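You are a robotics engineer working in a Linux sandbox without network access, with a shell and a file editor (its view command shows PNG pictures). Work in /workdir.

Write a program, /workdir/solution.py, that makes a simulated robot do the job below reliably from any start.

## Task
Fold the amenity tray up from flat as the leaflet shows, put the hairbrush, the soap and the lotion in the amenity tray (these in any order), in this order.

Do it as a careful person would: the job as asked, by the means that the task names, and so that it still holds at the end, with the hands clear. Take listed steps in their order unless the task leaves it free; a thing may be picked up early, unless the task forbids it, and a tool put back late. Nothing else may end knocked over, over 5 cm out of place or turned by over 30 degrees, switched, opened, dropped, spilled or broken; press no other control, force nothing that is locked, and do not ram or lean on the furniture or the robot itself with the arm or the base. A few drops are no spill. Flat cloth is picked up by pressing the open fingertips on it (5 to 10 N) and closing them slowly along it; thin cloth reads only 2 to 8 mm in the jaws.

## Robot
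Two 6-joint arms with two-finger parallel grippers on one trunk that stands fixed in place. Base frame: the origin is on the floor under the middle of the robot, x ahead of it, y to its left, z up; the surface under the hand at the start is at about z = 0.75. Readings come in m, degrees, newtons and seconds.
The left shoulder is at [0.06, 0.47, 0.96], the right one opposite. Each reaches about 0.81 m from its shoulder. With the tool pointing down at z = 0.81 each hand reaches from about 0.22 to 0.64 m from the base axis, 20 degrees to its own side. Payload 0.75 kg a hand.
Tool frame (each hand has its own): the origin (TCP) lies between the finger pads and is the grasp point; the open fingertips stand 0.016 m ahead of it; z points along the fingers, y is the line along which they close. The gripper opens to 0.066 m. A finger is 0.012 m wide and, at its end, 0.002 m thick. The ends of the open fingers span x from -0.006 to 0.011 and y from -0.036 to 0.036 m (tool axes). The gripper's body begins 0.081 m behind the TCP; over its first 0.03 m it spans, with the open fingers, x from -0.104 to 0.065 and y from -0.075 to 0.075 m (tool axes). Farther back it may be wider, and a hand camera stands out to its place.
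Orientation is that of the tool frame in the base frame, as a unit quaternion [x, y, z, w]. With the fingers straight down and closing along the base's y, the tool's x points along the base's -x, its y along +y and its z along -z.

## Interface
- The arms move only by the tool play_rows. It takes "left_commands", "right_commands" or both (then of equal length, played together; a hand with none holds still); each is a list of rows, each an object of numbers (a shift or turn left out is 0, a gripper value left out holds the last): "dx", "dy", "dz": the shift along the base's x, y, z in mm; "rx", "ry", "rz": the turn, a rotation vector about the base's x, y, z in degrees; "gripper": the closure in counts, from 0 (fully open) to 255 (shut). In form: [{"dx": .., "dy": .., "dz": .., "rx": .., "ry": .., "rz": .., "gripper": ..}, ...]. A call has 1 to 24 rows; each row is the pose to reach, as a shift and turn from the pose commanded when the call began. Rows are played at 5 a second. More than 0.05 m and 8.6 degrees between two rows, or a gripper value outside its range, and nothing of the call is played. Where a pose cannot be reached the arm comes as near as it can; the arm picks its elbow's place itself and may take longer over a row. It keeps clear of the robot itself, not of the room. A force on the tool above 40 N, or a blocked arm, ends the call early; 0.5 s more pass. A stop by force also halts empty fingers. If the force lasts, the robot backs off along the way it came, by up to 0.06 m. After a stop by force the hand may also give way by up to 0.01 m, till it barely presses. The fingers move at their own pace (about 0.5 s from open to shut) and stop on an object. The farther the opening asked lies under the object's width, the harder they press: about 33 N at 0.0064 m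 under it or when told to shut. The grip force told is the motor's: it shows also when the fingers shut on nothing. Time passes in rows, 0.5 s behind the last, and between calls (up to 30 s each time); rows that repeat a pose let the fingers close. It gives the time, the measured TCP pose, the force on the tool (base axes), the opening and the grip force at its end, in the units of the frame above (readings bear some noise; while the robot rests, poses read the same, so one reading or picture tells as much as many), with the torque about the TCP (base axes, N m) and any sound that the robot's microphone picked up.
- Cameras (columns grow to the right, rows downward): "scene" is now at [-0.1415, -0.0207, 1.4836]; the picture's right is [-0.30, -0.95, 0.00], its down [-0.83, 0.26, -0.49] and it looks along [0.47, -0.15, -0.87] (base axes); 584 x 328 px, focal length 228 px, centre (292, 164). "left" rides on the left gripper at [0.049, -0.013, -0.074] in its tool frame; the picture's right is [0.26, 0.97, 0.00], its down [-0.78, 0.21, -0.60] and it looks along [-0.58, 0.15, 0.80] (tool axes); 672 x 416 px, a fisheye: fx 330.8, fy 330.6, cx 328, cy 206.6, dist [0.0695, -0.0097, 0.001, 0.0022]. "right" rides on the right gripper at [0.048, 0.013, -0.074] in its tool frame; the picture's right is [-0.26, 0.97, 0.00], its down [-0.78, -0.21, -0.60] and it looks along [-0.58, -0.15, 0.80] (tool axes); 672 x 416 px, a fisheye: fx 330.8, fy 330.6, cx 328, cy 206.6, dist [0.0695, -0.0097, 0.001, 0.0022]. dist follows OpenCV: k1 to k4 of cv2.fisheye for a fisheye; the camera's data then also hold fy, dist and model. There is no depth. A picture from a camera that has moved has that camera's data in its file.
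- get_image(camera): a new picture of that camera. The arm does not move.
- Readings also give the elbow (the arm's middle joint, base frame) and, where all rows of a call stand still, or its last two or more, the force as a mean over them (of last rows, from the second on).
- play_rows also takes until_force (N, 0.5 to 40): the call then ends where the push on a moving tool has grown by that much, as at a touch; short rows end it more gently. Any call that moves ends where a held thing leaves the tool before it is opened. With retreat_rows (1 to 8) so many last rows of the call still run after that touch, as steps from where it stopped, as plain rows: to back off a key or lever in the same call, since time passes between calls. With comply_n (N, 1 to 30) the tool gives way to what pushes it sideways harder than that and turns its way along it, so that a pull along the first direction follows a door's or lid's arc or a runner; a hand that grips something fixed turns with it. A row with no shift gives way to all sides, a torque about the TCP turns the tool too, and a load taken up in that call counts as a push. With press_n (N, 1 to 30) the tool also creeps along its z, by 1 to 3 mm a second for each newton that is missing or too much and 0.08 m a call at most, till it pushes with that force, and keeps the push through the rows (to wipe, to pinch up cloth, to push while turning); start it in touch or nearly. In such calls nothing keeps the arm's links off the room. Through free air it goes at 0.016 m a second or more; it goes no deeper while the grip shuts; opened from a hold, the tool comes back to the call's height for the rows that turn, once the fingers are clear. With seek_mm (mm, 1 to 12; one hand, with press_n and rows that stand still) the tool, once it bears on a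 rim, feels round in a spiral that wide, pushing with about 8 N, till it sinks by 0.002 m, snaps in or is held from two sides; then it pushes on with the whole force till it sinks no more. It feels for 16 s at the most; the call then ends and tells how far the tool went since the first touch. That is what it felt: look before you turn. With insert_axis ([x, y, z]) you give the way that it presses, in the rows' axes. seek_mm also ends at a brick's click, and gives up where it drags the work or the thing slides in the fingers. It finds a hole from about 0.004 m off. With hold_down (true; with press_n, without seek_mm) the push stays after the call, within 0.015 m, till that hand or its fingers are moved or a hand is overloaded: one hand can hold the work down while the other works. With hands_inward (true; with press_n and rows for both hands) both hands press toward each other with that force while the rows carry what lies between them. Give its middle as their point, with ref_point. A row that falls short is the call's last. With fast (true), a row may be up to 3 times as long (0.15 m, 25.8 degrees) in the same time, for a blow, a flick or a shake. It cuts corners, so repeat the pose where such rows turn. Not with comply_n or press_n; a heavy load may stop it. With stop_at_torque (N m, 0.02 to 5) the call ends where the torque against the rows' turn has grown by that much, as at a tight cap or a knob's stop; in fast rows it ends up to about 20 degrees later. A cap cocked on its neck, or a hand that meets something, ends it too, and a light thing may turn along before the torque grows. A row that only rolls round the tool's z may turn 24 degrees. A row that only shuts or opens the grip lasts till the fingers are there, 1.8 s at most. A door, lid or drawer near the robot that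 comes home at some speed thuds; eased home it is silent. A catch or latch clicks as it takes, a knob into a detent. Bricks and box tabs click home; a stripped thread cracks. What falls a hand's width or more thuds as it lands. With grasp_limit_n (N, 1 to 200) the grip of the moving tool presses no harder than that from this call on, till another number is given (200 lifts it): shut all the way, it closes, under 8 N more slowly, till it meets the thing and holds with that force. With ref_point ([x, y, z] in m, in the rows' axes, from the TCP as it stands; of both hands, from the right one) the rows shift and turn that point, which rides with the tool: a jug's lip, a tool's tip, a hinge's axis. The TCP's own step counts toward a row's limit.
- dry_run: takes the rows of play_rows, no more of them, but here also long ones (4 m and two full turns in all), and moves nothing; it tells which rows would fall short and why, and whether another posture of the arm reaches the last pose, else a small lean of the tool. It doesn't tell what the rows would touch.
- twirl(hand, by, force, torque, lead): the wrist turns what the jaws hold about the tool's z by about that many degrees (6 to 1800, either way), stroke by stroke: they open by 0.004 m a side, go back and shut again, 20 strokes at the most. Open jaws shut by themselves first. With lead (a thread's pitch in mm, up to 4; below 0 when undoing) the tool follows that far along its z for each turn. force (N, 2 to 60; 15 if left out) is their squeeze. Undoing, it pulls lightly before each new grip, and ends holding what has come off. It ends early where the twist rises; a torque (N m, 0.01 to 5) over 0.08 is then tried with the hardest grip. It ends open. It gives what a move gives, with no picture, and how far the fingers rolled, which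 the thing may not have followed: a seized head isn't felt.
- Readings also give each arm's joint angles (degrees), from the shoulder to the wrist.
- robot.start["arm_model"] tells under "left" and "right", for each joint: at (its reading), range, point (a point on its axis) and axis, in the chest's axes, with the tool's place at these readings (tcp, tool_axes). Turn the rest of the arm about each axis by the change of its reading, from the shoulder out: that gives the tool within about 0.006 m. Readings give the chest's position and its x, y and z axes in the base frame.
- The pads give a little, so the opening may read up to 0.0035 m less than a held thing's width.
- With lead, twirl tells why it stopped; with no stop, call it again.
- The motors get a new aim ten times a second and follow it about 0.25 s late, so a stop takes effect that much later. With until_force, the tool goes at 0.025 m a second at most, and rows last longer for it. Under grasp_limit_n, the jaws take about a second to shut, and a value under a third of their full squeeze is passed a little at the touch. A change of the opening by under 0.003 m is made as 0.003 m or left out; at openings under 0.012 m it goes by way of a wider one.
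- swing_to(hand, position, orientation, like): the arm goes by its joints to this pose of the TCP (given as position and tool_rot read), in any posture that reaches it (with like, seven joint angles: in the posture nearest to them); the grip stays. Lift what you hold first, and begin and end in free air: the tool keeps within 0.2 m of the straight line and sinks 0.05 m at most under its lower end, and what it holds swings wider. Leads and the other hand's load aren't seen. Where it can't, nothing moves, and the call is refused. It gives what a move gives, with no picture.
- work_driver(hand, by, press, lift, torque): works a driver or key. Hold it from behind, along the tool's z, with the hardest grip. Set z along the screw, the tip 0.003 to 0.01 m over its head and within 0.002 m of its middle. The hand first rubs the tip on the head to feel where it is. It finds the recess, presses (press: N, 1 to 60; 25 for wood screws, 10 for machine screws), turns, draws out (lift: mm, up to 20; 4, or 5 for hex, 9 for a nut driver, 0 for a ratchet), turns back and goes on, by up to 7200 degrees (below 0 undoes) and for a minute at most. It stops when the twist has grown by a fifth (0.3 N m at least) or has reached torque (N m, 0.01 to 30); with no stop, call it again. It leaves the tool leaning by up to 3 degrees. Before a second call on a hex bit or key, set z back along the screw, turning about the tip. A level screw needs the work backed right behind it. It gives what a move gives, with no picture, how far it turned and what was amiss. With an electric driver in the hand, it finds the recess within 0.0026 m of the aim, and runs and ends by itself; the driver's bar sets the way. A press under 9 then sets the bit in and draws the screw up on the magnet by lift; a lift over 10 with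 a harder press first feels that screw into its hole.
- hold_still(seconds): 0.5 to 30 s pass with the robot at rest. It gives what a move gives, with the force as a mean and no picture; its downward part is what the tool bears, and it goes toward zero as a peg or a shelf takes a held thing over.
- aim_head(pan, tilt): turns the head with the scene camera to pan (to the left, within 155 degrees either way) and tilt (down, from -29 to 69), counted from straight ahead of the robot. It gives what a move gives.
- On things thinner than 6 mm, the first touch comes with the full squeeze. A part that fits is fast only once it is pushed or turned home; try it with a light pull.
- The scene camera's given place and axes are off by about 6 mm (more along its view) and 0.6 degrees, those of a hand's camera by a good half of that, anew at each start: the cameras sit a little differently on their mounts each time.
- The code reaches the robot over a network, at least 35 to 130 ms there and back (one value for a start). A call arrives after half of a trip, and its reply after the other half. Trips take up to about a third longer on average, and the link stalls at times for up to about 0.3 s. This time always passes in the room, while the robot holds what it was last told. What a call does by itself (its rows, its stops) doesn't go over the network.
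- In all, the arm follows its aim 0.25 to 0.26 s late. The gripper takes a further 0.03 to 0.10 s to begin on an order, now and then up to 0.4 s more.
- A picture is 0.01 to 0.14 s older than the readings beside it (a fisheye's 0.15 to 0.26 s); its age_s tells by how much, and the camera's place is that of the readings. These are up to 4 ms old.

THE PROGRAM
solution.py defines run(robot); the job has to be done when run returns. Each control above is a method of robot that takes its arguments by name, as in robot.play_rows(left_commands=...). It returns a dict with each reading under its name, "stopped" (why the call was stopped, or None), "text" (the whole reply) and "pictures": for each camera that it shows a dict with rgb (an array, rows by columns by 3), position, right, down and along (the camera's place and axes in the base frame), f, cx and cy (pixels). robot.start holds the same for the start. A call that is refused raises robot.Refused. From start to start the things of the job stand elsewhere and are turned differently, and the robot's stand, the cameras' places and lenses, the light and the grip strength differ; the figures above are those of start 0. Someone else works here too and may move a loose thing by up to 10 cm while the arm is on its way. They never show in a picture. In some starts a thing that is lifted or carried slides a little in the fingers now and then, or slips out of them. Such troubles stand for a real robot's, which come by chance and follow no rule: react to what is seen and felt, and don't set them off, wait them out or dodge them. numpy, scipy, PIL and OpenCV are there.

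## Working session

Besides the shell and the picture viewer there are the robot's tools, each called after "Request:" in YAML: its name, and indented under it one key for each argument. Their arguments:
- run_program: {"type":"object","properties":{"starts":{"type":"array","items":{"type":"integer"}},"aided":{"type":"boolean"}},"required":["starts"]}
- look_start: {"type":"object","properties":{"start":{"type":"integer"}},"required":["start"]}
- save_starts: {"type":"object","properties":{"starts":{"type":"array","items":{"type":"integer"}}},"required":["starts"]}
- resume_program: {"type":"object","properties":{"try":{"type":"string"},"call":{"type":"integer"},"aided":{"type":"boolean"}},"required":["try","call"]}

Start 0 reads:
clock: 0.0
left_position: [0.3673, 0.2001, 1.0064]
left_tool_rot: [0.001, 1.0, 0.007, -0.008]
left_wrist_force: [1.1, -0.1, -0.4]
left_moment: [0.01, 0.0, -0.03]
left_gripper_width: 0.0659
left_grasp_force: 0.0
left_joint angles: [41.3, 11.0, 0.0, 86.1, 0.0, 84.1, 41.2]
left_elbow: [0.1468, 0.3941, 1.243]
right_position: [0.3382, -0.1009, 0.9913]
right_tool_rot: [-0.003, 1.0, -0.01, -0.005]
right_wrist_force: [0.4, -0.5, 0.8]
right_moment: [-0.04, 0.02, 0.03]
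right_gripper_width: 0.0659
right_grasp_force: 0.1
right_joint angles: [53.1, 22.0, 0.0, 72.7, -0.1, 86.6, 52.8]
right_elbow: [0.161, -0.336, 1.2161]
chest position: [0.0, -0.0, 0.9602]
chest axes: [[1.0, 0.0, 0.0], [0.0, 1.0, 0.0], [0.0, 0.0, 1.0]]
head pan, tilt: [-17.6, 60.7]
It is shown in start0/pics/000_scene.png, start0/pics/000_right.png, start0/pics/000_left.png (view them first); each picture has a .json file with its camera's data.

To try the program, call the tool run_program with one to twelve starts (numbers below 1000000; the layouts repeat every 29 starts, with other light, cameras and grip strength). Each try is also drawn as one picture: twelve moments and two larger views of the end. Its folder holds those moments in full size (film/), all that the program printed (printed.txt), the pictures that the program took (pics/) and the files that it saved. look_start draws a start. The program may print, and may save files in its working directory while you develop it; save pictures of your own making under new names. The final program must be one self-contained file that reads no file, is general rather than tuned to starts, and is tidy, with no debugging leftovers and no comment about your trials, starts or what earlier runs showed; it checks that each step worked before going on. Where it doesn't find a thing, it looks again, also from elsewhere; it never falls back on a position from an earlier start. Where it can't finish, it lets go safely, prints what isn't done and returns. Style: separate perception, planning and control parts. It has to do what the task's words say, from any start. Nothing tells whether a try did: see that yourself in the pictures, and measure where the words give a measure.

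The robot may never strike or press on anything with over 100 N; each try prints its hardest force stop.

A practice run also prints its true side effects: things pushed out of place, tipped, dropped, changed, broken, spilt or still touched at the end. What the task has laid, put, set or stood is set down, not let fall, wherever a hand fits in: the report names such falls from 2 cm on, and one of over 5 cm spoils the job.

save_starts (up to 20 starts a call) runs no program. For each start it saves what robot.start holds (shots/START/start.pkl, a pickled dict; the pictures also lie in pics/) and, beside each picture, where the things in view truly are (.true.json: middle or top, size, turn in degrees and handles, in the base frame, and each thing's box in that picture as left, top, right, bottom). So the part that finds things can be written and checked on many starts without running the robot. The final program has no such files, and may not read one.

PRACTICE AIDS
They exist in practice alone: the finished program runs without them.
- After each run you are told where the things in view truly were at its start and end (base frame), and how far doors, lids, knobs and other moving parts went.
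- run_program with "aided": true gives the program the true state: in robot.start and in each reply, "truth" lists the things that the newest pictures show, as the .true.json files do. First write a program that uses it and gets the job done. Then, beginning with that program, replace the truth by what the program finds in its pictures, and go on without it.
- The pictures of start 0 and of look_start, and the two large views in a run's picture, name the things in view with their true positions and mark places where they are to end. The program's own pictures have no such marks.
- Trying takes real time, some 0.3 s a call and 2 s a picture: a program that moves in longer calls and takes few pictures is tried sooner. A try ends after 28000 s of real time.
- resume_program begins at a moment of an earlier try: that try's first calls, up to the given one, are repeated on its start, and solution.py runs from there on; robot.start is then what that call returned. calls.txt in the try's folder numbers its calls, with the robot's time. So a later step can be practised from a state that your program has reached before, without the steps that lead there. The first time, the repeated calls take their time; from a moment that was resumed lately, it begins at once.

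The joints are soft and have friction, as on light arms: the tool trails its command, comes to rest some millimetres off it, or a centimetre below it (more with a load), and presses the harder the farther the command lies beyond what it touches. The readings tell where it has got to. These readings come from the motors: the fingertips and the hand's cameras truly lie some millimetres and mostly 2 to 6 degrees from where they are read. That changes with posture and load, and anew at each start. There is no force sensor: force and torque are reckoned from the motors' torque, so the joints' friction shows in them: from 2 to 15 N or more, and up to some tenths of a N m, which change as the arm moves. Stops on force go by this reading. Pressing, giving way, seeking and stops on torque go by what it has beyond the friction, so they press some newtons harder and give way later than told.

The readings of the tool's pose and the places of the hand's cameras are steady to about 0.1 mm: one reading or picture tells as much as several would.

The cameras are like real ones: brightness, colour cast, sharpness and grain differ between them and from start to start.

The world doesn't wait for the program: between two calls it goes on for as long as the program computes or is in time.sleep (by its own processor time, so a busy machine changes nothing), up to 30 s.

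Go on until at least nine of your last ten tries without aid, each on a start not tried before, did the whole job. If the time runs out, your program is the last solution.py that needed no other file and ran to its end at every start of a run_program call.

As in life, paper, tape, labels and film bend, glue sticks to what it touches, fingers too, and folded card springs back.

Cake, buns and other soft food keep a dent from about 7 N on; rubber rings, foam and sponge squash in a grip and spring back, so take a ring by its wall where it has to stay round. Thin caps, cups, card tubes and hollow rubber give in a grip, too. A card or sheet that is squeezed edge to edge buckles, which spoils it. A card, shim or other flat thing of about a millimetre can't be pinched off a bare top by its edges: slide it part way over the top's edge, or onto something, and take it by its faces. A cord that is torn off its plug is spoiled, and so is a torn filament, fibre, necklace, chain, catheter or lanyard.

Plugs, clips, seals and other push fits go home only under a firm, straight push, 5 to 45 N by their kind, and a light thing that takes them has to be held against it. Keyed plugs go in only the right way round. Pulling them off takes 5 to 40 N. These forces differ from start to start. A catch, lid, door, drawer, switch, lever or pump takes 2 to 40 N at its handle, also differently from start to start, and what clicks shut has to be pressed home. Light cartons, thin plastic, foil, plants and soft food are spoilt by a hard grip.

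```bash
cd /workdir; ls -laR . | head -50; cat start0/pics/*.json; nproc; free -g; python3 -V; pip list 2>/dev/null
```

```text
.:
total 16
drwxr-xr-x  4 agent agent 4096 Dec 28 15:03 .
drwxr-xr-x 22 root  root  4096 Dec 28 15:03 ..
drwxr-xr-x  2 agent agent 4096 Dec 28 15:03 pics
drwxr-xr-x  3 agent agent 4096 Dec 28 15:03 start0

./pics:
total 8
drwxr-xr-x 2 agent agent 4096 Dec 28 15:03 .
drwxr-xr-x 4 agent agent 4096 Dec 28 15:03 ..

./start0:
total 12
drwxr-xr-x 3 agent agent 4096 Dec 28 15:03 .
drwxr-xr-x 4 agent agent 4096 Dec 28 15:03 ..
drwxr-xr-x 2 agent agent 4096 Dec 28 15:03 pics

./start0/pics:
total 1060
drwxr-xr-x 2 agent agent   4096 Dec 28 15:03 .
drwxr-xr-x 3 agent agent   4096 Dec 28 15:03 ..
-rw-r--r-- 1 agent agent    272 Jan  1  1970 000_left.json
-rw-r--r-- 1 agent agent 397656 Jan  1  1970 000_left.png
-rw-r--r-- 1 agent agent    276 Jan  1  1970 000_right.json
-rw-r--r-- 1 agent agent 373738 Jan  1  1970 000_right.png
-rw-r--r-- 1 agent agent    201 Jan  1  1970 000_scene.json
-rw-r--r-- 1 agent agent 285315 Jan  1  1970 000_scene.png
{"position": [0.3211, 0.1854, 1.0807], "right": [-0.2555, 0.9667, 0.0182], "down": [0.7841, 0.1961, 0.5888], "along": [0.5656, 0.1647, -0.8081], "f": 330.8, "cx": 328.0, "cy": 206.6, "fy": 330.6, "dist": [0.0695, -0.0097, 0.001, 0.0022], "model": "fisheye", "age_s": 0.21}{"position": [0.2908, -0.0876, 1.0663], "right": [0.2509, 0.9678, -0.0205], "down": [0.7828, -0.1904, 0.5924], "along": [0.5694, -0.1647, -0.8053], "f": 330.8, "cx": 328.0, "cy": 206.6, "fy": 330.6, "dist": [0.0695, -0.0097, 0.001, 0.0022], "model": "fisheye", "age_s": 0.215}{"position": [-0.1415, -0.0207, 1.4836], "right": [-0.3016, -0.9534, 0.0], "down": [-0.8316, 0.2631, -0.4891], "along": [0.4663, -0.1475, -0.8722], "f": 227.9, "cx": 292.0, "cy":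 164.0, "age_s": 0.042}2
               total        used        free      shared  buff/cache   available
Mem:               3           0           3           0           0           3
Swap:              0           0           0
Python 3.13.15
```

View /workdir/start0/pics/000_scene.png

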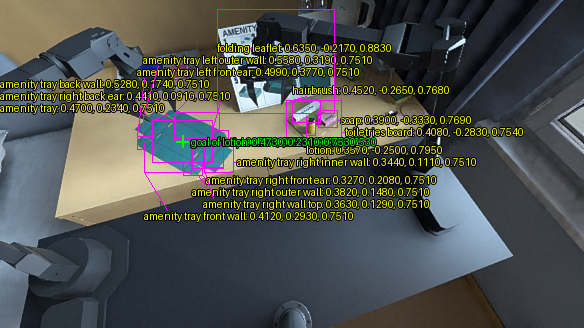

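View /workdir/start0/pics/000_right.png

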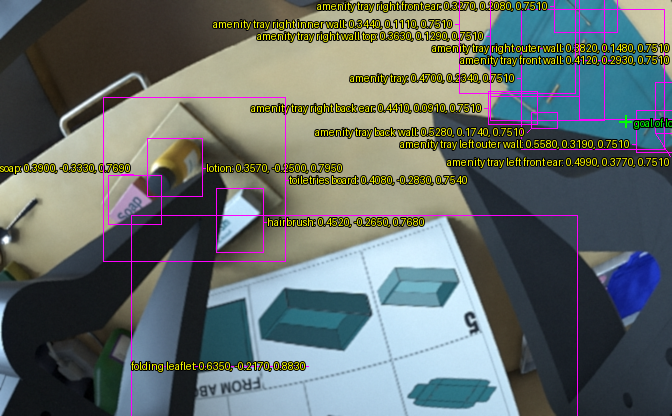

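View /workdir/start0/pics/000_left.png

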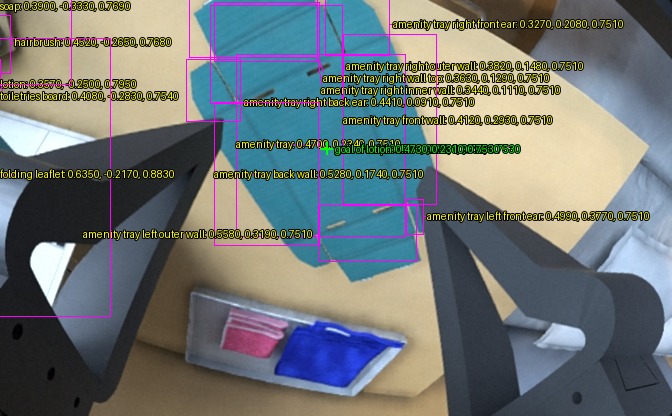

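Request:
save_starts:
  starts: [0,1,2,3,4,5,6,7,8,9,10,11,12,13,14,15,16,17,18,19]

```text
shots/0: start.pkl, pics/000_scene.true.json, pics/000_right.true.json, pics/000_left.true.json
shots/1: start.pkl, pics/000_scene.true.json, pics/000_right.true.json, pics/000_left.true.json
shots/2: start.pkl, pics/000_scene.true.json, pics/000_right.true.json, pics/000_left.true.json
shots/3: start.pkl, pics/000_scene.true.json, pics/000_right.true.json, pics/000_left.true.json
shots/4: start.pkl, pics/000_scene.true.json, pics/000_right.true.json, pics/000_left.true.json
shots/5: start.pkl, pics/000_scene.true.json, pics/000_right.true.json, pics/000_left.true.json
shots/6: start.pkl, pics/000_scene.true.json, pics/000_right.true.json, pics/000_left.true.json
shots/7: start.pkl, pics/000_scene.true.json, pics/000_right.true.json, pics/000_left.true.json
shots/8: start.pkl, pics/000_scene.true.json, pics/000_right.true.json, pics/000_left.true.json
shots/9: start.pkl, pics/000_scene.true.json, pics/000_right.true.json, pics/000_left.true.json
shots/10: start.pkl, pics/000_scene.true.json, pics/000_right.true.json, pics/000_left.true.json
shots/11: start.pkl, pics/000_scene.true.json, pics/000_right.true.json, pics/000_left.true.json
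shots/12: start.pkl, pics/000_scene.true.json, pics/000_right.true.json, pics/000_left.true.json
shots/13: start.pkl, pics/000_scene.true.json, pics/000_right.true.json, pics/000_left.true.json
shots/14: start.pkl, pics/000_scene.true.json, pics/000_right.true.json, pics/000_left.true.json
shots/15: start.pkl, pics/000_scene.true.json, pics/000_right.true.json, pics/000_left.true.json
shots/16: start.pkl, pics/000_scene.true.json, pics/000_right.true.json, pics/000_left.true.json
shots/17: start.pkl, pics/000_scene.true.json, pics/000_right.true.json, pics/000_left.true.json
shots/18: start.pkl, pics/000_scene.true.json, pics/000_right.true.json, pics/000_left.true.json
shots/19: start.pkl, pics/000_scene.true.json, pics/000_right.true.json, pics/000_left.true.json
```

```bash
cd /workdir; ls -R shots | head -40; cat shots/0/pics/*scene.true.json
```

```text
shots:
0
1
10
11
12
13
14
15
16
17
18
19
2
3
4
5
6
7
8
9

shots/0:
pics
start.pkl

shots/0/pics:
000_left.json
000_left.png
000_left.true.json
000_right.json
000_right.png
000_right.true.json
000_scene.json
000_scene.png
000_scene.true.json

shots/1:
pics
start.pkl
{"time_s": 0.0, "things": [{"name": "amenity tray", "centre": [0.47, 0.234, 0.751], "size": [0.196, 0.118, 0.003], "yaw": -136.0, "tilt": 0, "foot_top_z": [0.75, 0.753], "box": [152, 120, 212, 162]}, {"name": "hairbrush", "centre": [0.452, -0.265, 0.768], "size": [0.13, 0.028, 0.02], "yaw": 112.0, "tilt": 0, "foot_top_z": [0.758, 0.778], "box": [292, 100, 320, 122]}, {"name": "amenity tray inside", "top": [0.473, 0.231, 0.753], "size": [0.152, 0.091], "yaw": -136.0}, {"name": "soap", "centre": [0.39, -0.333, 0.769], "size": [0.06, 0.045, 0.022], "yaw": 112.0, "tilt": 0, "foot_top_z": [0.758, 0.78], "box": [318, 110, 337, 127]}, {"name": "lotion", "centre":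 [0.357, -0.25, 0.795], "size": [0.032, 0.032, 0.075], "yaw": 112.0, "tilt": 0, "foot_top_z": [0.758, 0.833], "box": [306, 117, 315, 135]}, {"name": "amenity tray right front ear", "centre": [0.327, 0.208, 0.751], "handles": [[0.314, 0.19, 0.751]], "moves": "turns", "axis": [-0.7, 0.72, 0.0], "pivot": [0.344, 0.228, 0.751], "now": 0.0, "shut_open": [90.0, 0.0], "box": [183, 162, 202, 175]}, {"name": "amenity tray right outer wall", "centre": [0.382, 0.148, 0.751], "moves": "turns", "axis": [-0.7, 0.72, 0.0], "pivot": [0.4, 0.165, 0.751], "now": 0.0, "shut_open": [90.0, 0.0], "box": [192, 138, 223, 168]}, {"name": "amenity tray right wall top", "centre": [0.363, 0.129, 0.751], "moves": "turns", "axis": [-0.7, 0.72, 0.0], "pivot": [0.365, 0.132, 0.751], "now": -0.0, "shut_open": [90.0, 0.0], "box": [203, 144, 223, 167]}, {"name": "amenity tray right inner wall", "centre": [0.344, 0.111, 0.751], "handles": [[0.332, 0.1, 0.751]], "moves": "turns", "axis": [-0.7, 0.72, 0.0], "pivot": [0.36, 0.127, 0.751], "now": -0.0, "shut_open": [90.0, 0.0], "box": [204, 145, 233, 172]}, {"name": "amenity tray front wall", "centre": [0.412, 0.293, 0.751], "moves": "turns", "axis": [0.72, 0.7, 0.0], "pivot": [0.429, 0.276, 0.751], "now": -0.0, "shut_open": [90.0, 0.0], "box": [144, 141, 191, 172]}, {"name": "amenity tray right back ear", "centre": [0.441, 0.091, 0.751], "handles": [[0.423, 0.079, 0.751]], "moves": "turns", "axis": [-0.7, 0.72, 0.0], "pivot": [0.461, 0.108, 0.751], "now": -0.0, "shut_open": [90.0, 0.0], "box": [212, 130, 228, 143]}, {"name": "amenity tray back wall", "centre": [0.528, 0.174, 0.751], "moves": "turns", "axis": [-0.72, -0.7, 0.0], "pivot": [0.511, 0.192, 0.751], "now": -0.0, "shut_open": [90.0, 0.0], "box": [175, 112, 219, 138]}, {"name": "toiletries board", "centre":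 [0.408, -0.283, 0.754], "size": [0.17, 0.15, 0.008], "yaw": 112.0, "tilt": 0, "foot_top_z": [0.75, 0.758], "box": [286, 100, 341, 143]}, {"name": "amenity tray left front ear", "centre": [0.499, 0.377, 0.751], "handles": [[0.517, 0.389, 0.751]], "moves": "turns", "axis": [0.7, -0.72, 0.0], "pivot": [0.479, 0.36, 0.751], "now": -0.0, "shut_open": [90.0, 0.0], "box": [137, 136, 152, 149]}, {"name": "amenity tray left outer wall", "centre": [0.558, 0.319, 0.751], "moves": "turns", "axis": [0.7, -0.72, 0.0], "pivot": [0.54, 0.303, 0.751], "now": 0.0, "shut_open": [90.0, 0.0], "box": [143, 115, 174, 141]}, {"name": "folding leaflet", "centre": [0.635, -0.217, 0.883], "size": [0.42, 0.193, 0.265], "yaw": -89.0, "tilt": 0, "foot_top_z": [0.75, 1.015], "box": [217, 9, 334, 113]}]}
```

Request:
save_starts:
  starts: [20,21,22,23,24,25,26,27,28]

```text
shots/20: start.pkl, pics/000_scene.true.json, pics/000_right.true.json, pics/000_left.true.json
shots/21: start.pkl, pics/000_scene.true.json, pics/000_right.true.json, pics/000_left.true.json
shots/22: start.pkl, pics/000_scene.true.json, pics/000_right.true.json, pics/000_left.true.json
shots/23: start.pkl, pics/000_scene.true.json, pics/000_right.true.json, pics/000_left.true.json
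shots/24: start.pkl, pics/000_scene.true.json, pics/000_right.true.json, pics/000_left.true.json
shots/25: start.pkl, pics/000_scene.true.json, pics/000_right.true.json, pics/000_left.true.json
shots/26: start.pkl, pics/000_scene.true.json, pics/000_right.true.json, pics/000_left.true.json
shots/27: start.pkl, pics/000_scene.true.json, pics/000_right.true.json, pics/000_left.true.json
shots/28: start.pkl, pics/000_scene.true.json, pics/000_right.true.json, pics/000_left.true.json
```

```bash
cd /workdir; mkdir -p tmp; cat > tmp/mont.py <<'E'
import sys,cv2,numpy as np
def mont(files,out,cols=3,scale=1.0,labels=None):
    ims=[cv2.imread(f) if isinstance(f,str) else f for f in files]
    ims=[cv2.resize(i,None,fx=scale,fy=scale,interpolation=cv2.INTER_CUBIC if scale>1 else cv2.INTER_AREA) for i in ims]
    h=max(i.shape[0] for i in ims);w=max(i.shape[1] for i in ims)
    rows=(len(ims)+cols-1)//cols
    M=np.zeros((rows*h,cols*w,3),np.uint8)
    for k,i in enumerate(ims):
        r,c=divmod(k,cols);M[r*h:r*h+i.shape[0],c*w:c*w+i.shape[1]]=i
        l=labels[k] if labels else (files[k][-28:] if isinstance(files[k],str) else str(k))
        cv2.putText(M,l,(c*w+3,r*h+14),0,0.45,(0,255,255),1)
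    cv2.imwrite(out,M)
if __name__=='__main__':
    mont(sys.argv[4:],sys.argv[1],int(sys.argv[2]),float(sys.argv[3]))
E
python3 tmp/mont.py tmp/m.png 3 1 shots/{0,1,2,3,4,5,6,7,8,9,10,11}/pics/000_scene.png
python3 - <<'E'
import pickle
d=pickle.load(open('shots/0/start.pkl','rb'))
for k,v in d.items():
    if k!='pictures': print(k,':',v)
print({k:(v if k!='rgb' else v.shape) for k,v in d['pictures']['left'].items()})
E
```

```text
stopped : None
text : clock: 0.0
left_position: [0.3673, 0.2001, 1.0064]
left_tool_rot: [0.001, 1.0, 0.007, -0.008]
left_wrist_force: [1.1, -0.1, -0.4]
left_moment: [0.01, 0.0, -0.03]
left_gripper_width: 0.0659
left_grasp_force: 0.0
left_joint angles: [41.3, 11.0, 0.0, 86.1, 0.0, 84.1, 41.2]
left_elbow: [0.1468, 0.3941, 1.243]
right_position: [0.3382, -0.1009, 0.9913]
right_tool_rot: [-0.003, 1.0, -0.01, -0.005]
right_wrist_force: [0.4, -0.5, 0.8]
right_moment: [-0.04, 0.02, 0.03]
right_gripper_width: 0.0659
right_grasp_force: 0.1
right_joint angles: [53.1, 22.0, 0.0, 72.7, -0.1, 86.6, 52.8]
right_elbow: [0.161, -0.336, 1.2161]
chest position: [0.0, -0.0, 0.9602]
chest axes: [[1.0, 0.0, 0.0], [0.0, 1.0, 0.0], [0.0, 0.0, 1.0]]
head pan, tilt: [-17.6, 60.7]
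clock : 0.0
left_position : [0.3673, 0.2001, 1.0064]
left_tool_rot : [0.001, 1.0, 0.007, -0.008]
left_wrist_force : [1.1, -0.1, -0.4]
left_moment : [0.01, 0.0, -0.03]
left_gripper_width : 0.0659
left_grasp_force : 0.0
left_joint angles : [41.3, 11.0, 0.0, 86.1, 0.0, 84.1, 41.2]
left_elbow : [0.1468, 0.3941, 1.243]
right_position : [0.3382, -0.1009, 0.9913]
right_tool_rot : [-0.003, 1.0, -0.01, -0.005]
right_wrist_force : [0.4, -0.5, 0.8]
right_moment : [-0.04, 0.02, 0.03]
right_gripper_width : 0.0659
right_grasp_force : 0.1
right_joint angles : [53.1, 22.0, 0.0, 72.7, -0.1, 86.6, 52.8]
right_elbow : [0.161, -0.336, 1.2161]
chest position : [0.0, -0.0, 0.9602]
chest axes : [[1.0, 0.0, 0.0], [0.0, 1.0, 0.0], [0.0, 0.0, 1.0]]
head pan, tilt : [-17.6, 60.7]
arm_model : {'left': {'at': [41.32, 11.0, 0.0, 86.12, -0.04, 84.11, 41.2], 'range': [[-175.0, 175.0], [-104.0, 70.0], [0.0, 0.0], [2.0, 178.0], [-175.0, 175.0], [-105.0, 126.0], [-175.0, 175.0]], 'point': [[0.06, 0.47, -0.0481], [0.06, 0.47, 0.0], [0.06, 0.47, 0.0], [0.1469, 0.3936, 0.2831], [0.2959, 0.2626, 0.2583], [0.3705, 0.197, 0.2459], [0.3688, 0.1986, 0.1412]], 'axis': [[0.0, 0.0, -1.0], [0.6603, 0.751, 0.0], [0.0, 0.0, 0.0], [0.6603, 0.751, 0.0], [-0.7452, 0.6552, 0.124], [0.6603, 0.751, 0.0006], [0.0158, -0.0147, 0.9998]], 'slides': [False, False, False, False, False, False, False], 'tcp': [0.3674, 0.2, 0.0462], 'tool_axes': [[-0.9999, 0.0012, 0.0151], [0.0015, 0.9999, 0.0147], [-0.015, 0.0147, -0.9998]]}, 'right': {'at': [53.05, 22.05, 0.0, 72.65, -0.12, 86.59, 52.76], 'range': [[-175.0, 175.0], [-104.0, 70.0], [0.0, 0.0], [2.0, 178.0], [-175.0, 175.0], [-105.0, 126.0], [-175.0, 175.0]], 'point': [[0.06, -0.47, -0.048], [0.06, -0.47, 0.0], [0.06, -0.47, 0.0], [0.1609, -0.3359, 0.2557], [0.2807, -0.1766, 0.2393],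 [0.3406, -0.0969, 0.2311], [0.3393, -0.099, 0.1264]], 'axis': [[0.0, 0.0, 1.0], [-0.7992, 0.6011, 0.0], [0.0, 0.0, 0.0], [-0.7992, 0.6011, 0.0], [0.5991, 0.7965, -0.082], [-0.7993, 0.6009, -0.0022], [-0.0118, -0.0193, -0.9997]], 'slides': [False, False, False, False, False, False, False], 'tcp': [0.3383, -0.1008, 0.0314], 'tool_axes': [[-0.9999, -0.0044, 0.0111], [-0.0046, 0.9998, -0.0193], [-0.0111, -0.0193, -0.9998]]}}
{'position': array([0.3211, 0.1854, 1.0807]), 'right': array([-0.2555,  0.9667,  0.0182]), 'down': array([0.7841, 0.1961, 0.5888]), 'along': array([ 0.5656,  0.1647, -0.8081]), 'f': 330.8, 'cx': 328.0, 'cy': 206.6, 'fy': 330.6, 'dist': array([ 0.0695, -0.0097,  0.001 ,  0.0022]), 'model': 'fisheye', 'age_s': 0.21, 'rgb': (416, 672, 3)}
```

View /workdir/tmp/m.png

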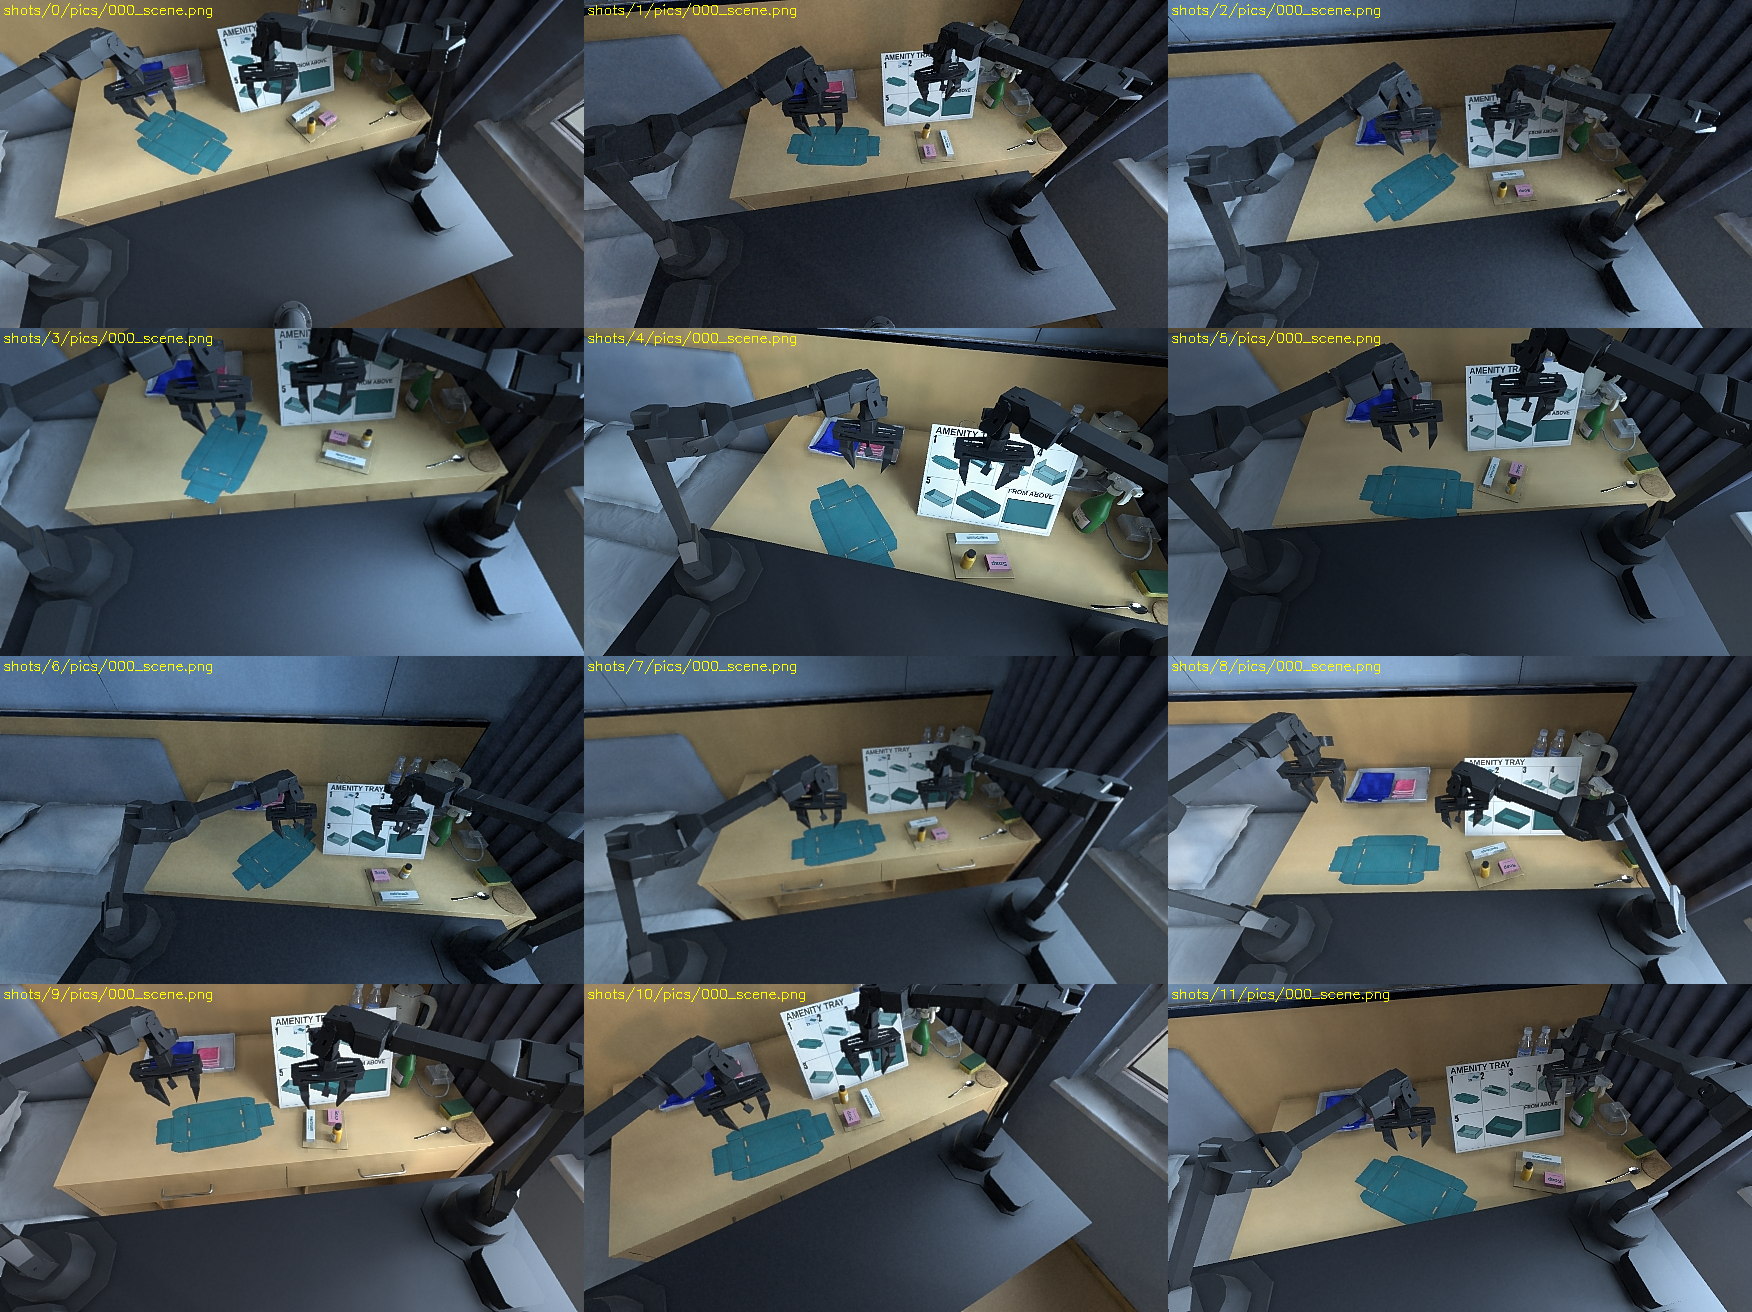

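```bash
cd /workdir; python3 - <<'E'
import json,glob,pickle
for s in range(29):
    T={}
    for c in ['scene','left','right']:
        for t in json.load(open(f'shots/{s}/pics/000_{c}.true.json'))['things']: T[t['name']]=t
    d=pickle.load(open(f'shots/{s}/start.pkl','rb'))
    o=f'{s:2d} '
    for n in ['amenity tray','hairbrush','soap','lotion','toiletries board','folding leaflet']:
        t=T.get(n)
        o+= f"{n[:4]} {t['centre']} {t['yaw']:.0f} | " if t else 'none |'
    print(o)
    print('     ',[T[n]['size'] for n in ['amenity tray','amenity tray inside','hairbrush','soap','lotion'] if n in T], d['pictures']['scene']['f'],d['pictures']['scene']['position'],d['pictures']['scene']['rgb'].shape,d['pictures']['left']['rgb'].shape, d['chest position'], d['arm_model']['left']['point'][0])
names=set()
for f in glob.glob('shots/*/pics/*.true.json'):
    for t in json.load(open(f))['things']: names.add(t['name'])
print(sorted(names))
E
```

```text
 0 amen [0.47, 0.234, 0.751] -136 | hair [0.452, -0.265, 0.768] 112 | soap [0.39, -0.333, 0.769] 112 | loti [0.357, -0.25, 0.795] 112 | toil [0.408, -0.283, 0.754] 112 | fold [0.635, -0.217, 0.883] -89 | 
      [[0.196, 0.118, 0.003], [0.152, 0.091], [0.13, 0.028, 0.02], [0.06, 0.045, 0.022], [0.032, 0.032, 0.075]] 227.9 [-0.1415 -0.0207  1.4836] (328, 584, 3) (416, 672, 3) [0.0, -0.0, 0.9602] [0.06, 0.47, -0.0481]
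 1 amen [0.473, 0.091, 0.751] 79 | hair [0.391, -0.389, 0.768] -4 | soap [0.357, -0.303, 0.769] -4 | loti [0.447, -0.31, 0.795] -4 | toil [0.394, -0.341, 0.754] -4 | fold [0.631, -0.361, 0.883] -92 | 
      [[0.196, 0.118, 0.003], [0.152, 0.091], [0.13, 0.028, 0.02], [0.06, 0.045, 0.022], [0.032, 0.032, 0.075]] 214.3 [-0.1347 -0.0115  1.4883] (328, 584, 3) (416, 672, 3) [-0.0, 0.0, 0.9601] [0.06, 0.47, -0.048]
 2 amen [0.399, 0.109, 0.751] -56 | hair [0.379, -0.281, 0.768] 90 | soap [0.296, -0.321, 0.769] 90 | loti [0.296, -0.231, 0.795] 90 | toil [0.331, -0.281, 0.754] 90 | fold [0.545, -0.34, 0.883] -90 | 
      [[0.196, 0.118, 0.003], [0.152, 0.091], [0.13, 0.028, 0.02], [0.06, 0.045, 0.022], [0.032, 0.032, 0.075]] 217.9 [-0.1275 -0.0104  1.4968] (328, 584, 3) (416, 672, 3) [-0.0001, 0.0001, 0.9599] [0.06, 0.47, -0.0481]
 3 amen [0.457, 0.166, 0.751] 156 | hair [0.37, -0.226, 0.768] -114 | soap [0.462, -0.223, 0.769] -114 | loti [0.426, -0.305, 0.795] -114 | toil [0.414, -0.245, 0.754] -114 | fold [0.645, -0.24, 0.883] -90 | 
      [[0.196, 0.118, 0.003], [0.152, 0.091], [0.13, 0.028, 0.02], [0.06, 0.045, 0.022], [0.032, 0.032, 0.075]] 267.1 [-0.1383 -0.0068  1.4839] (328, 584, 3) (416, 672, 3) [-0.0001, -0.0002, 0.96] [0.06, 0.47, -0.048]
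 4 amen [0.341, 0.205, 0.751] -141 | hair [0.361, -0.192, 0.768] 103 | soap [0.289, -0.249, 0.769] 103 | loti [0.269, -0.161, 0.795] 103 | toil [0.314, -0.202, 0.754] 103 | fold [0.522, -0.211, 0.883] -89 | 
      [[0.196, 0.118, 0.003], [0.152, 0.091], [0.13, 0.028, 0.02], [0.06, 0.045, 0.022], [0.032, 0.032, 0.075]] 268.4 [-0.1271  0.0181  1.4992] (328, 584, 3) (416, 672, 3) [-0.0002, 0.0002, 0.9601] [0.06, 0.47, -0.048]
 5 amen [0.326, 0.117, 0.751] -100 | hair [0.377, -0.158, 0.768] 155 | soap [0.379, -0.25, 0.769] 155 | loti [0.297, -0.212, 0.795] 155 | toil [0.357, -0.201, 0.754] 155 | none |
      [[0.196, 0.118, 0.003], [0.152, 0.091], [0.13, 0.028, 0.02], [0.06, 0.045, 0.022], [0.032, 0.032, 0.075]] 235.9 [-0.1357 -0.0058  1.4865] (328, 584, 3) (416, 672, 3) [0.0, -0.0, 0.9601] [0.06, 0.47, -0.0481]
 6 amen [0.439, 0.111, 0.751] -41 | hair [0.266, -0.348, 0.768] -84 | soap [0.344, -0.3, 0.769] -84 | loti [0.354, -0.389, 0.795] -84 | toil [0.314, -0.343, 0.754] -84 | fold [0.54, -0.294, 0.883] -90 | 
      [[0.196, 0.118, 0.003], [0.152, 0.091], [0.13, 0.028, 0.02], [0.06, 0.045, 0.022], [0.032, 0.032, 0.075]] 213.4 [-0.1209  0.0062  1.5064] (328, 584, 3) (416, 672, 3) [0.0, 0.0, 0.9599] [0.06, 0.47, -0.048]
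 7 amen [0.505, 0.067, 0.751] 96 | hair [0.541, -0.322, 0.768] 97 | soap [0.463, -0.371, 0.769] 97 | loti [0.452, -0.282, 0.795] 97 | toil [0.493, -0.327, 0.754] 97 | fold [0.745, -0.29, 0.883] -90 | 
      [[0.196, 0.118, 0.003], [0.152, 0.091], [0.13, 0.028, 0.02], [0.06, 0.045, 0.022], [0.032, 0.032, 0.075]] 221.8 [-0.1229 -0.0123  1.5041] (328, 584, 3) (416, 672, 3) [0.0002, -0.0002, 0.9599] [0.06, 0.47, -0.048]
 8 amen [0.35, 0.288, 0.751] -91 | hair [0.364, -0.097, 0.768] 106 | soap [0.295, -0.159, 0.769] 106 | loti [0.27, -0.072, 0.795] 106 | toil [0.318, -0.11, 0.754] 106 | fold [0.539, -0.222, 0.883] -91 | 
      [[0.196, 0.118, 0.003], [0.152, 0.091], [0.13, 0.028, 0.02], [0.06, 0.045, 0.022], [0.032, 0.032, 0.075]] 235.3 [-1.2520e-01 -5.0000e-04  1.4991e+00] (328, 584, 3) (416, 672, 3) [0.0002, -0.0, 0.96] [0.06, 0.47, -0.048]
 9 amen [0.525, 0.177, 0.751] -84 | hair [0.46, -0.149, 0.768] 171 | soap [0.486, -0.237, 0.769] 171 | loti [0.397, -0.223, 0.795] 171 | toil [0.452, -0.196, 0.754] 171 | none |
      [[0.196, 0.118, 0.003], [0.152, 0.091], [0.13, 0.028, 0.02], [0.06, 0.045, 0.022], [0.032, 0.032, 0.075]] 272.2 [-0.1311 -0.0086  1.492 ] (328, 584, 3) (416, 672, 3) [-0.0, -0.0, 0.96] [0.06, 0.47, -0.0481]
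10 amen [0.435, 0.053, 0.751] 86 | hair [0.429, -0.308, 0.768] -6 | soap [0.397, -0.221, 0.769] -6 | loti [0.487, -0.23, 0.795] -6 | toil [0.433, -0.26, 0.754] -6 | none |
      [[0.196, 0.118, 0.003], [0.152, 0.091], [0.13, 0.028, 0.02], [0.06, 0.045, 0.022], [0.032, 0.032, 0.075]] 254.4 [-0.1444 -0.0325  1.4855] (328, 584, 3) (416, 672, 3) [-0.0, -0.0002, 0.9601] [0.06, 0.47, -0.0481]
11 amen [0.324, 0.033, 0.751] -127 | hair [0.351, -0.413, 0.768] 66 | soap [0.259, -0.416, 0.769] 66 | loti [0.295, -0.334, 0.795] 66 | none |fold [0.545, -0.34, 0.883] -90 | 
      [[0.196, 0.118, 0.003], [0.152, 0.091], [0.13, 0.028, 0.02], [0.06, 0.045, 0.022], [0.032, 0.032, 0.075]] 263.8 [-0.1289 -0.0181  1.4968] (328, 584, 3) (416, 672, 3) [0.0, -0.0002, 0.9601] [0.06, 0.47, -0.048]
12 amen [0.489, 0.083, 0.751] -82 | hair [0.409, -0.333, 0.768] -105 | soap [0.499, -0.315, 0.769] -105 | loti [0.476, -0.402, 0.795] -105 | toil [0.455, -0.345, 0.754] -105 | fold [0.664, -0.315, 0.883] -91 | 
      [[0.196, 0.118, 0.003], [0.152, 0.091], [0.13, 0.028, 0.02], [0.06, 0.045, 0.022], [0.032, 0.032, 0.075]] 267.3 [-0.12    0.0048  1.508 ] (328, 584, 3) (416, 672, 3) [0.0001, 0.0001, 0.9601] [0.06, 0.47, -0.048]
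13 amen [0.521, 0.185, 0.751] 14 | hair [0.445, -0.178, 0.768] -1 | soap [0.407, -0.094, 0.769] -1 | loti [0.497, -0.096, 0.795] -1 | toil [0.446, -0.13, 0.754] -1 | none |
      [[0.196, 0.118, 0.003], [0.152, 0.091], [0.13, 0.028, 0.02], [0.06, 0.045, 0.022], [0.032, 0.032, 0.075]] 196.5 [-0.1229 -0.0025  1.5028] (328, 584, 3) (416, 672, 3) [-0.0002, -0.0001, 0.9599] [0.06, 0.47, -0.048]
14 amen [0.557, 0.207, 0.751] -120 | hair [0.519, -0.159, 0.768] 98 | soap [0.442, -0.21, 0.769] 98 | loti [0.43, -0.121, 0.795] 98 | toil [0.471, -0.165, 0.754] 98 | none |
      [[0.196, 0.118, 0.003], [0.152, 0.091], [0.13, 0.028, 0.02], [0.06, 0.045, 0.022], [0.032, 0.032, 0.075]] 237.4 [-0.1226 -0.0171  1.506 ] (328, 584, 3) (416, 672, 3) [-0.0001, 0.0, 0.9599] [0.06, 0.47, -0.0481]
15 amen [0.552, 0.193, 0.751] 84 | hair [0.411, -0.204, 0.768] -107 | soap [0.502, -0.19, 0.769] -107 | loti [0.476, -0.277, 0.795] -107 | toil [0.457, -0.218, 0.754] -107 | none |
      [[0.196, 0.118, 0.003], [0.152, 0.091], [0.13, 0.028, 0.02], [0.06, 0.045, 0.022], [0.032, 0.032, 0.075]] 226.2 [-1.2340e-01 -8.0000e-04  1.5018e+00] (328, 584, 3) (416, 672, 3) [0.0, 0.0, 0.9599] [0.06, 0.47, -0.048]
16 amen [0.399, 0.246, 0.751] 67 | hair [0.393, -0.121, 0.768] 93 | soap [0.312, -0.166, 0.769] 93 | loti [0.307, -0.076, 0.795] 93 | toil [0.345, -0.124, 0.754] 93 | none |
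      [[0.196, 0.118, 0.003], [0.152, 0.091], [0.13, 0.028, 0.02], [0.06, 0.045, 0.022], [0.032, 0.032, 0.075]] 198.8 [-1.2330e-01  3.0000e-04  1.5019e+00] (328, 584, 3) (416, 672, 3) [0.0, -0.0002, 0.9602] [0.06, 0.47, -0.048]
17 amen [0.396, 0.113, 0.751] 65 | hair [0.315, -0.233, 0.768] -72 | soap [0.382, -0.169, 0.769] -72 | loti [0.41, -0.254, 0.795] -72 | toil [0.361, -0.218, 0.754] -72 | fold [0.583, -0.287, 0.883] -93 | 
      [[0.196, 0.118, 0.003], [0.152, 0.091], [0.13, 0.028, 0.02], [0.06, 0.045, 0.022], [0.032, 0.032, 0.075]] 213.2 [-0.1472  0.0135  1.4772] (328, 584, 3) (416, 672, 3) [-0.0002, -0.0001, 0.96] [0.06, 0.47, -0.048]
18 amen [0.529, 0.222, 0.751] -86 | hair [0.5, -0.133, 0.768] 98 | soap [0.424, -0.184, 0.769] 98 | loti [0.411, -0.095, 0.795] 98 | toil [0.453, -0.139, 0.754] 98 | none |
      [[0.196, 0.118, 0.003], [0.152, 0.091], [0.13, 0.028, 0.02], [0.06, 0.045, 0.022], [0.032, 0.032, 0.075]] 198.7 [-0.1305  0.0077  1.4926] (328, 584, 3) (416, 672, 3) [0.0, 0.0001, 0.96] [0.06, 0.47, -0.048]
19 amen [0.511, 0.139, 0.751] 82 | hair [0.459, -0.383, 0.768] -11 | soap [0.435, -0.293, 0.769] -11 | loti [0.523, -0.311, 0.795] -11 | toil [0.468, -0.335, 0.754] -11 | none |
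      [[0.196, 0.118, 0.003], [0.152, 0.091], [0.13, 0.028, 0.02], [0.06, 0.045, 0.022], [0.032, 0.032, 0.075]] 224.2 [-0.1284 -0.0189  1.4977] (328, 584, 3) (416, 672, 3) [-0.0002, -0.0002, 0.96] [0.06, 0.47, -0.0481]
20 amen [0.487, 0.126, 0.751] -75 | hair [0.496, -0.263, 0.768] 0 | soap [0.456, -0.18, 0.769] 0 | loti [0.546, -0.18, 0.795] 0 | toil [0.496, -0.215, 0.754] 0 | none |
      [[0.196, 0.118, 0.003], [0.152, 0.091], [0.13, 0.028, 0.02], [0.06, 0.045, 0.022], [0.032, 0.032, 0.075]] 224.1 [-0.1352 -0.0215  1.4903] (328, 584, 3) (416, 672, 3) [0.0001, -0.0001, 0.9598] [0.06, 0.47, -0.0481]
21 amen [0.55, 0.228, 0.751] 22 | hair [0.401, -0.139, 0.768] -56 | soap [0.447, -0.059, 0.769] -56 | loti [0.498, -0.133, 0.795] -56 | toil [0.441, -0.112, 0.754] -56 | fold [0.68, -0.227, 0.883] -89 | 
      [[0.196, 0.118, 0.003], [0.152, 0.091], [0.13, 0.028, 0.02], [0.06, 0.045, 0.022], [0.032, 0.032, 0.075]] 195.5 [-0.1299 -0.0094  1.4935] (328, 584, 3) (416, 672, 3) [0.0, 0.0, 0.96] [0.06, 0.47, -0.048]
22 amen [0.337, 0.013, 0.751] 85 | hair [0.303, -0.313, 0.768] -116 | soap [0.395, -0.314, 0.769] -116 | loti [0.355, -0.394, 0.795] -116 | toil [0.346, -0.334, 0.754] -116 | none |
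      [[0.196, 0.118, 0.003], [0.152, 0.091], [0.13, 0.028, 0.02], [0.06, 0.045, 0.022], [0.032, 0.032, 0.075]] 228.3 [-0.1405 -0.0406  1.4938] (328, 584, 3) (416, 672, 3) [0.0001, 0.0, 0.9599] [0.06, 0.47, -0.0481]
23 amen [0.445, 0.144, 0.751] -90 | hair [0.329, -0.224, 0.768] -66 | soap [0.388, -0.154, 0.769] -66 | loti [0.425, -0.236, 0.795] -66 | toil [0.373, -0.205, 0.754] -66 | fold [0.595, -0.29, 0.883] -90 | 
      [[0.196, 0.118, 0.003], [0.152, 0.091], [0.13, 0.028, 0.02], [0.06, 0.045, 0.022], [0.032, 0.032, 0.075]] 210.4 [-0.1486 -0.0266  1.4795] (328, 584, 3) (416, 672, 3) [-0.0, -0.0002, 0.96] [0.06, 0.47, -0.0481]
24 amen [0.463, 0.127, 0.751] 79 | hair [0.379, -0.295, 0.768] -105 | soap [0.47, -0.277, 0.769] -105 | loti [0.447, -0.364, 0.795] -105 | toil [0.426, -0.307, 0.754] -105 | none |
      [[0.196, 0.118, 0.003], [0.152, 0.091], [0.13, 0.028, 0.02], [0.06, 0.045, 0.022], [0.032, 0.032, 0.075]] 240.6 [-0.1385  0.0113  1.4844] (328, 584, 3) (416, 672, 3) [0.0, -0.0001, 0.9599] [0.06, 0.47, -0.048]
25 amen [0.543, 0.23, 0.751] -110 | hair [0.422, -0.109, 0.768] -119 | soap [0.514, -0.115, 0.769] -119 | loti [0.47, -0.193, 0.795] -119 | toil [0.464, -0.132, 0.754] -119 | none |
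      [[0.196, 0.118, 0.003], [0.152, 0.091], [0.13, 0.028, 0.02], [0.06, 0.045, 0.022], [0.032, 0.032, 0.075]] 221.6 [-0.1227  0.0264  1.5102] (328, 584, 3) (416, 672, 3) [0.0, -0.0001, 0.96] [0.06, 0.47, -0.048]
26 amen [0.353, 0.073, 0.751] 38 | hair [0.298, -0.278, 0.768] -175 | soap [0.346, -0.357, 0.769] -175 | loti [0.256, -0.366, 0.795] -175 | none |none |
      [[0.196, 0.118, 0.003], [0.152, 0.091], [0.13, 0.028, 0.02], [0.06, 0.045, 0.022], [0.032, 0.032, 0.075]] 201.7 [-0.122  -0.0035  1.5043] (328, 584, 3) (416, 672, 3) [-0.0, 0.0001, 0.96] [0.06, 0.47, -0.048]
27 amen [0.31, 0.128, 0.751] 117 | hair [0.346, -0.247, 0.768] 75 | soap [0.255, -0.264, 0.769] 75 | loti [0.279, -0.177, 0.795] 75 | none |none |
      [[0.196, 0.118, 0.003], [0.152, 0.091], [0.13, 0.028, 0.02], [0.06, 0.045, 0.022], [0.032, 0.032, 0.075]] 265.0 [-0.1261 -0.0075  1.4983] (328, 584, 3) (416, 672, 3) [0.0, 0.0002, 0.96] [0.06, 0.47, -0.048]
28 amen [0.442, 0.222, 0.751] 82 | hair [0.387, -0.279, 0.768] -25 | soap [0.386, -0.187, 0.769] -25 | loti [0.467, -0.225, 0.795] -25 | toil [0.407, -0.235, 0.754] -25 | fold [0.645, -0.24, 0.883] -90 | 
      [[0.196, 0.118, 0.003], [0.152, 0.091], [0.13, 0.028, 0.02], [0.06, 0.045, 0.022], [0.032, 0.032, 0.075]] 228.5 [-0.145   0.0117  1.4786] (328, 584, 3) (416, 672, 3) [-0.0, 0.0001, 0.9601] [0.06, 0.47, -0.048]
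['amenity tray', 'amenity tray back wall', 'amenity tray front wall', 'amenity tray inside', 'amenity tray left back ear', 'amenity tray left front ear', 'amenity tray left inner wall', 'amenity tray left outer wall', 'amenity tray left wall top', 'amenity tray right back ear', 'amenity tray right front ear', 'amenity tray right inner wall', 'amenity tray right outer wall', 'amenity tray right wall top', 'folding leaflet', 'hairbrush', 'lotion', 'soap', 'surface spray bottle trigger', 'teaspoon', 'toiletries board']
```

```bash
cd /workdir; python3 tmp/mont.py tmp/m.png 3 1 shots/{0,1,2,3,4,5,6,7,8}/pics/000_left.png; python3 tmp/mont.py tmp/m2.png 3 1 shots/{0,1,2,3,4,5,6,7,8}/pics/000_right.png
```

```text
(no output)
```

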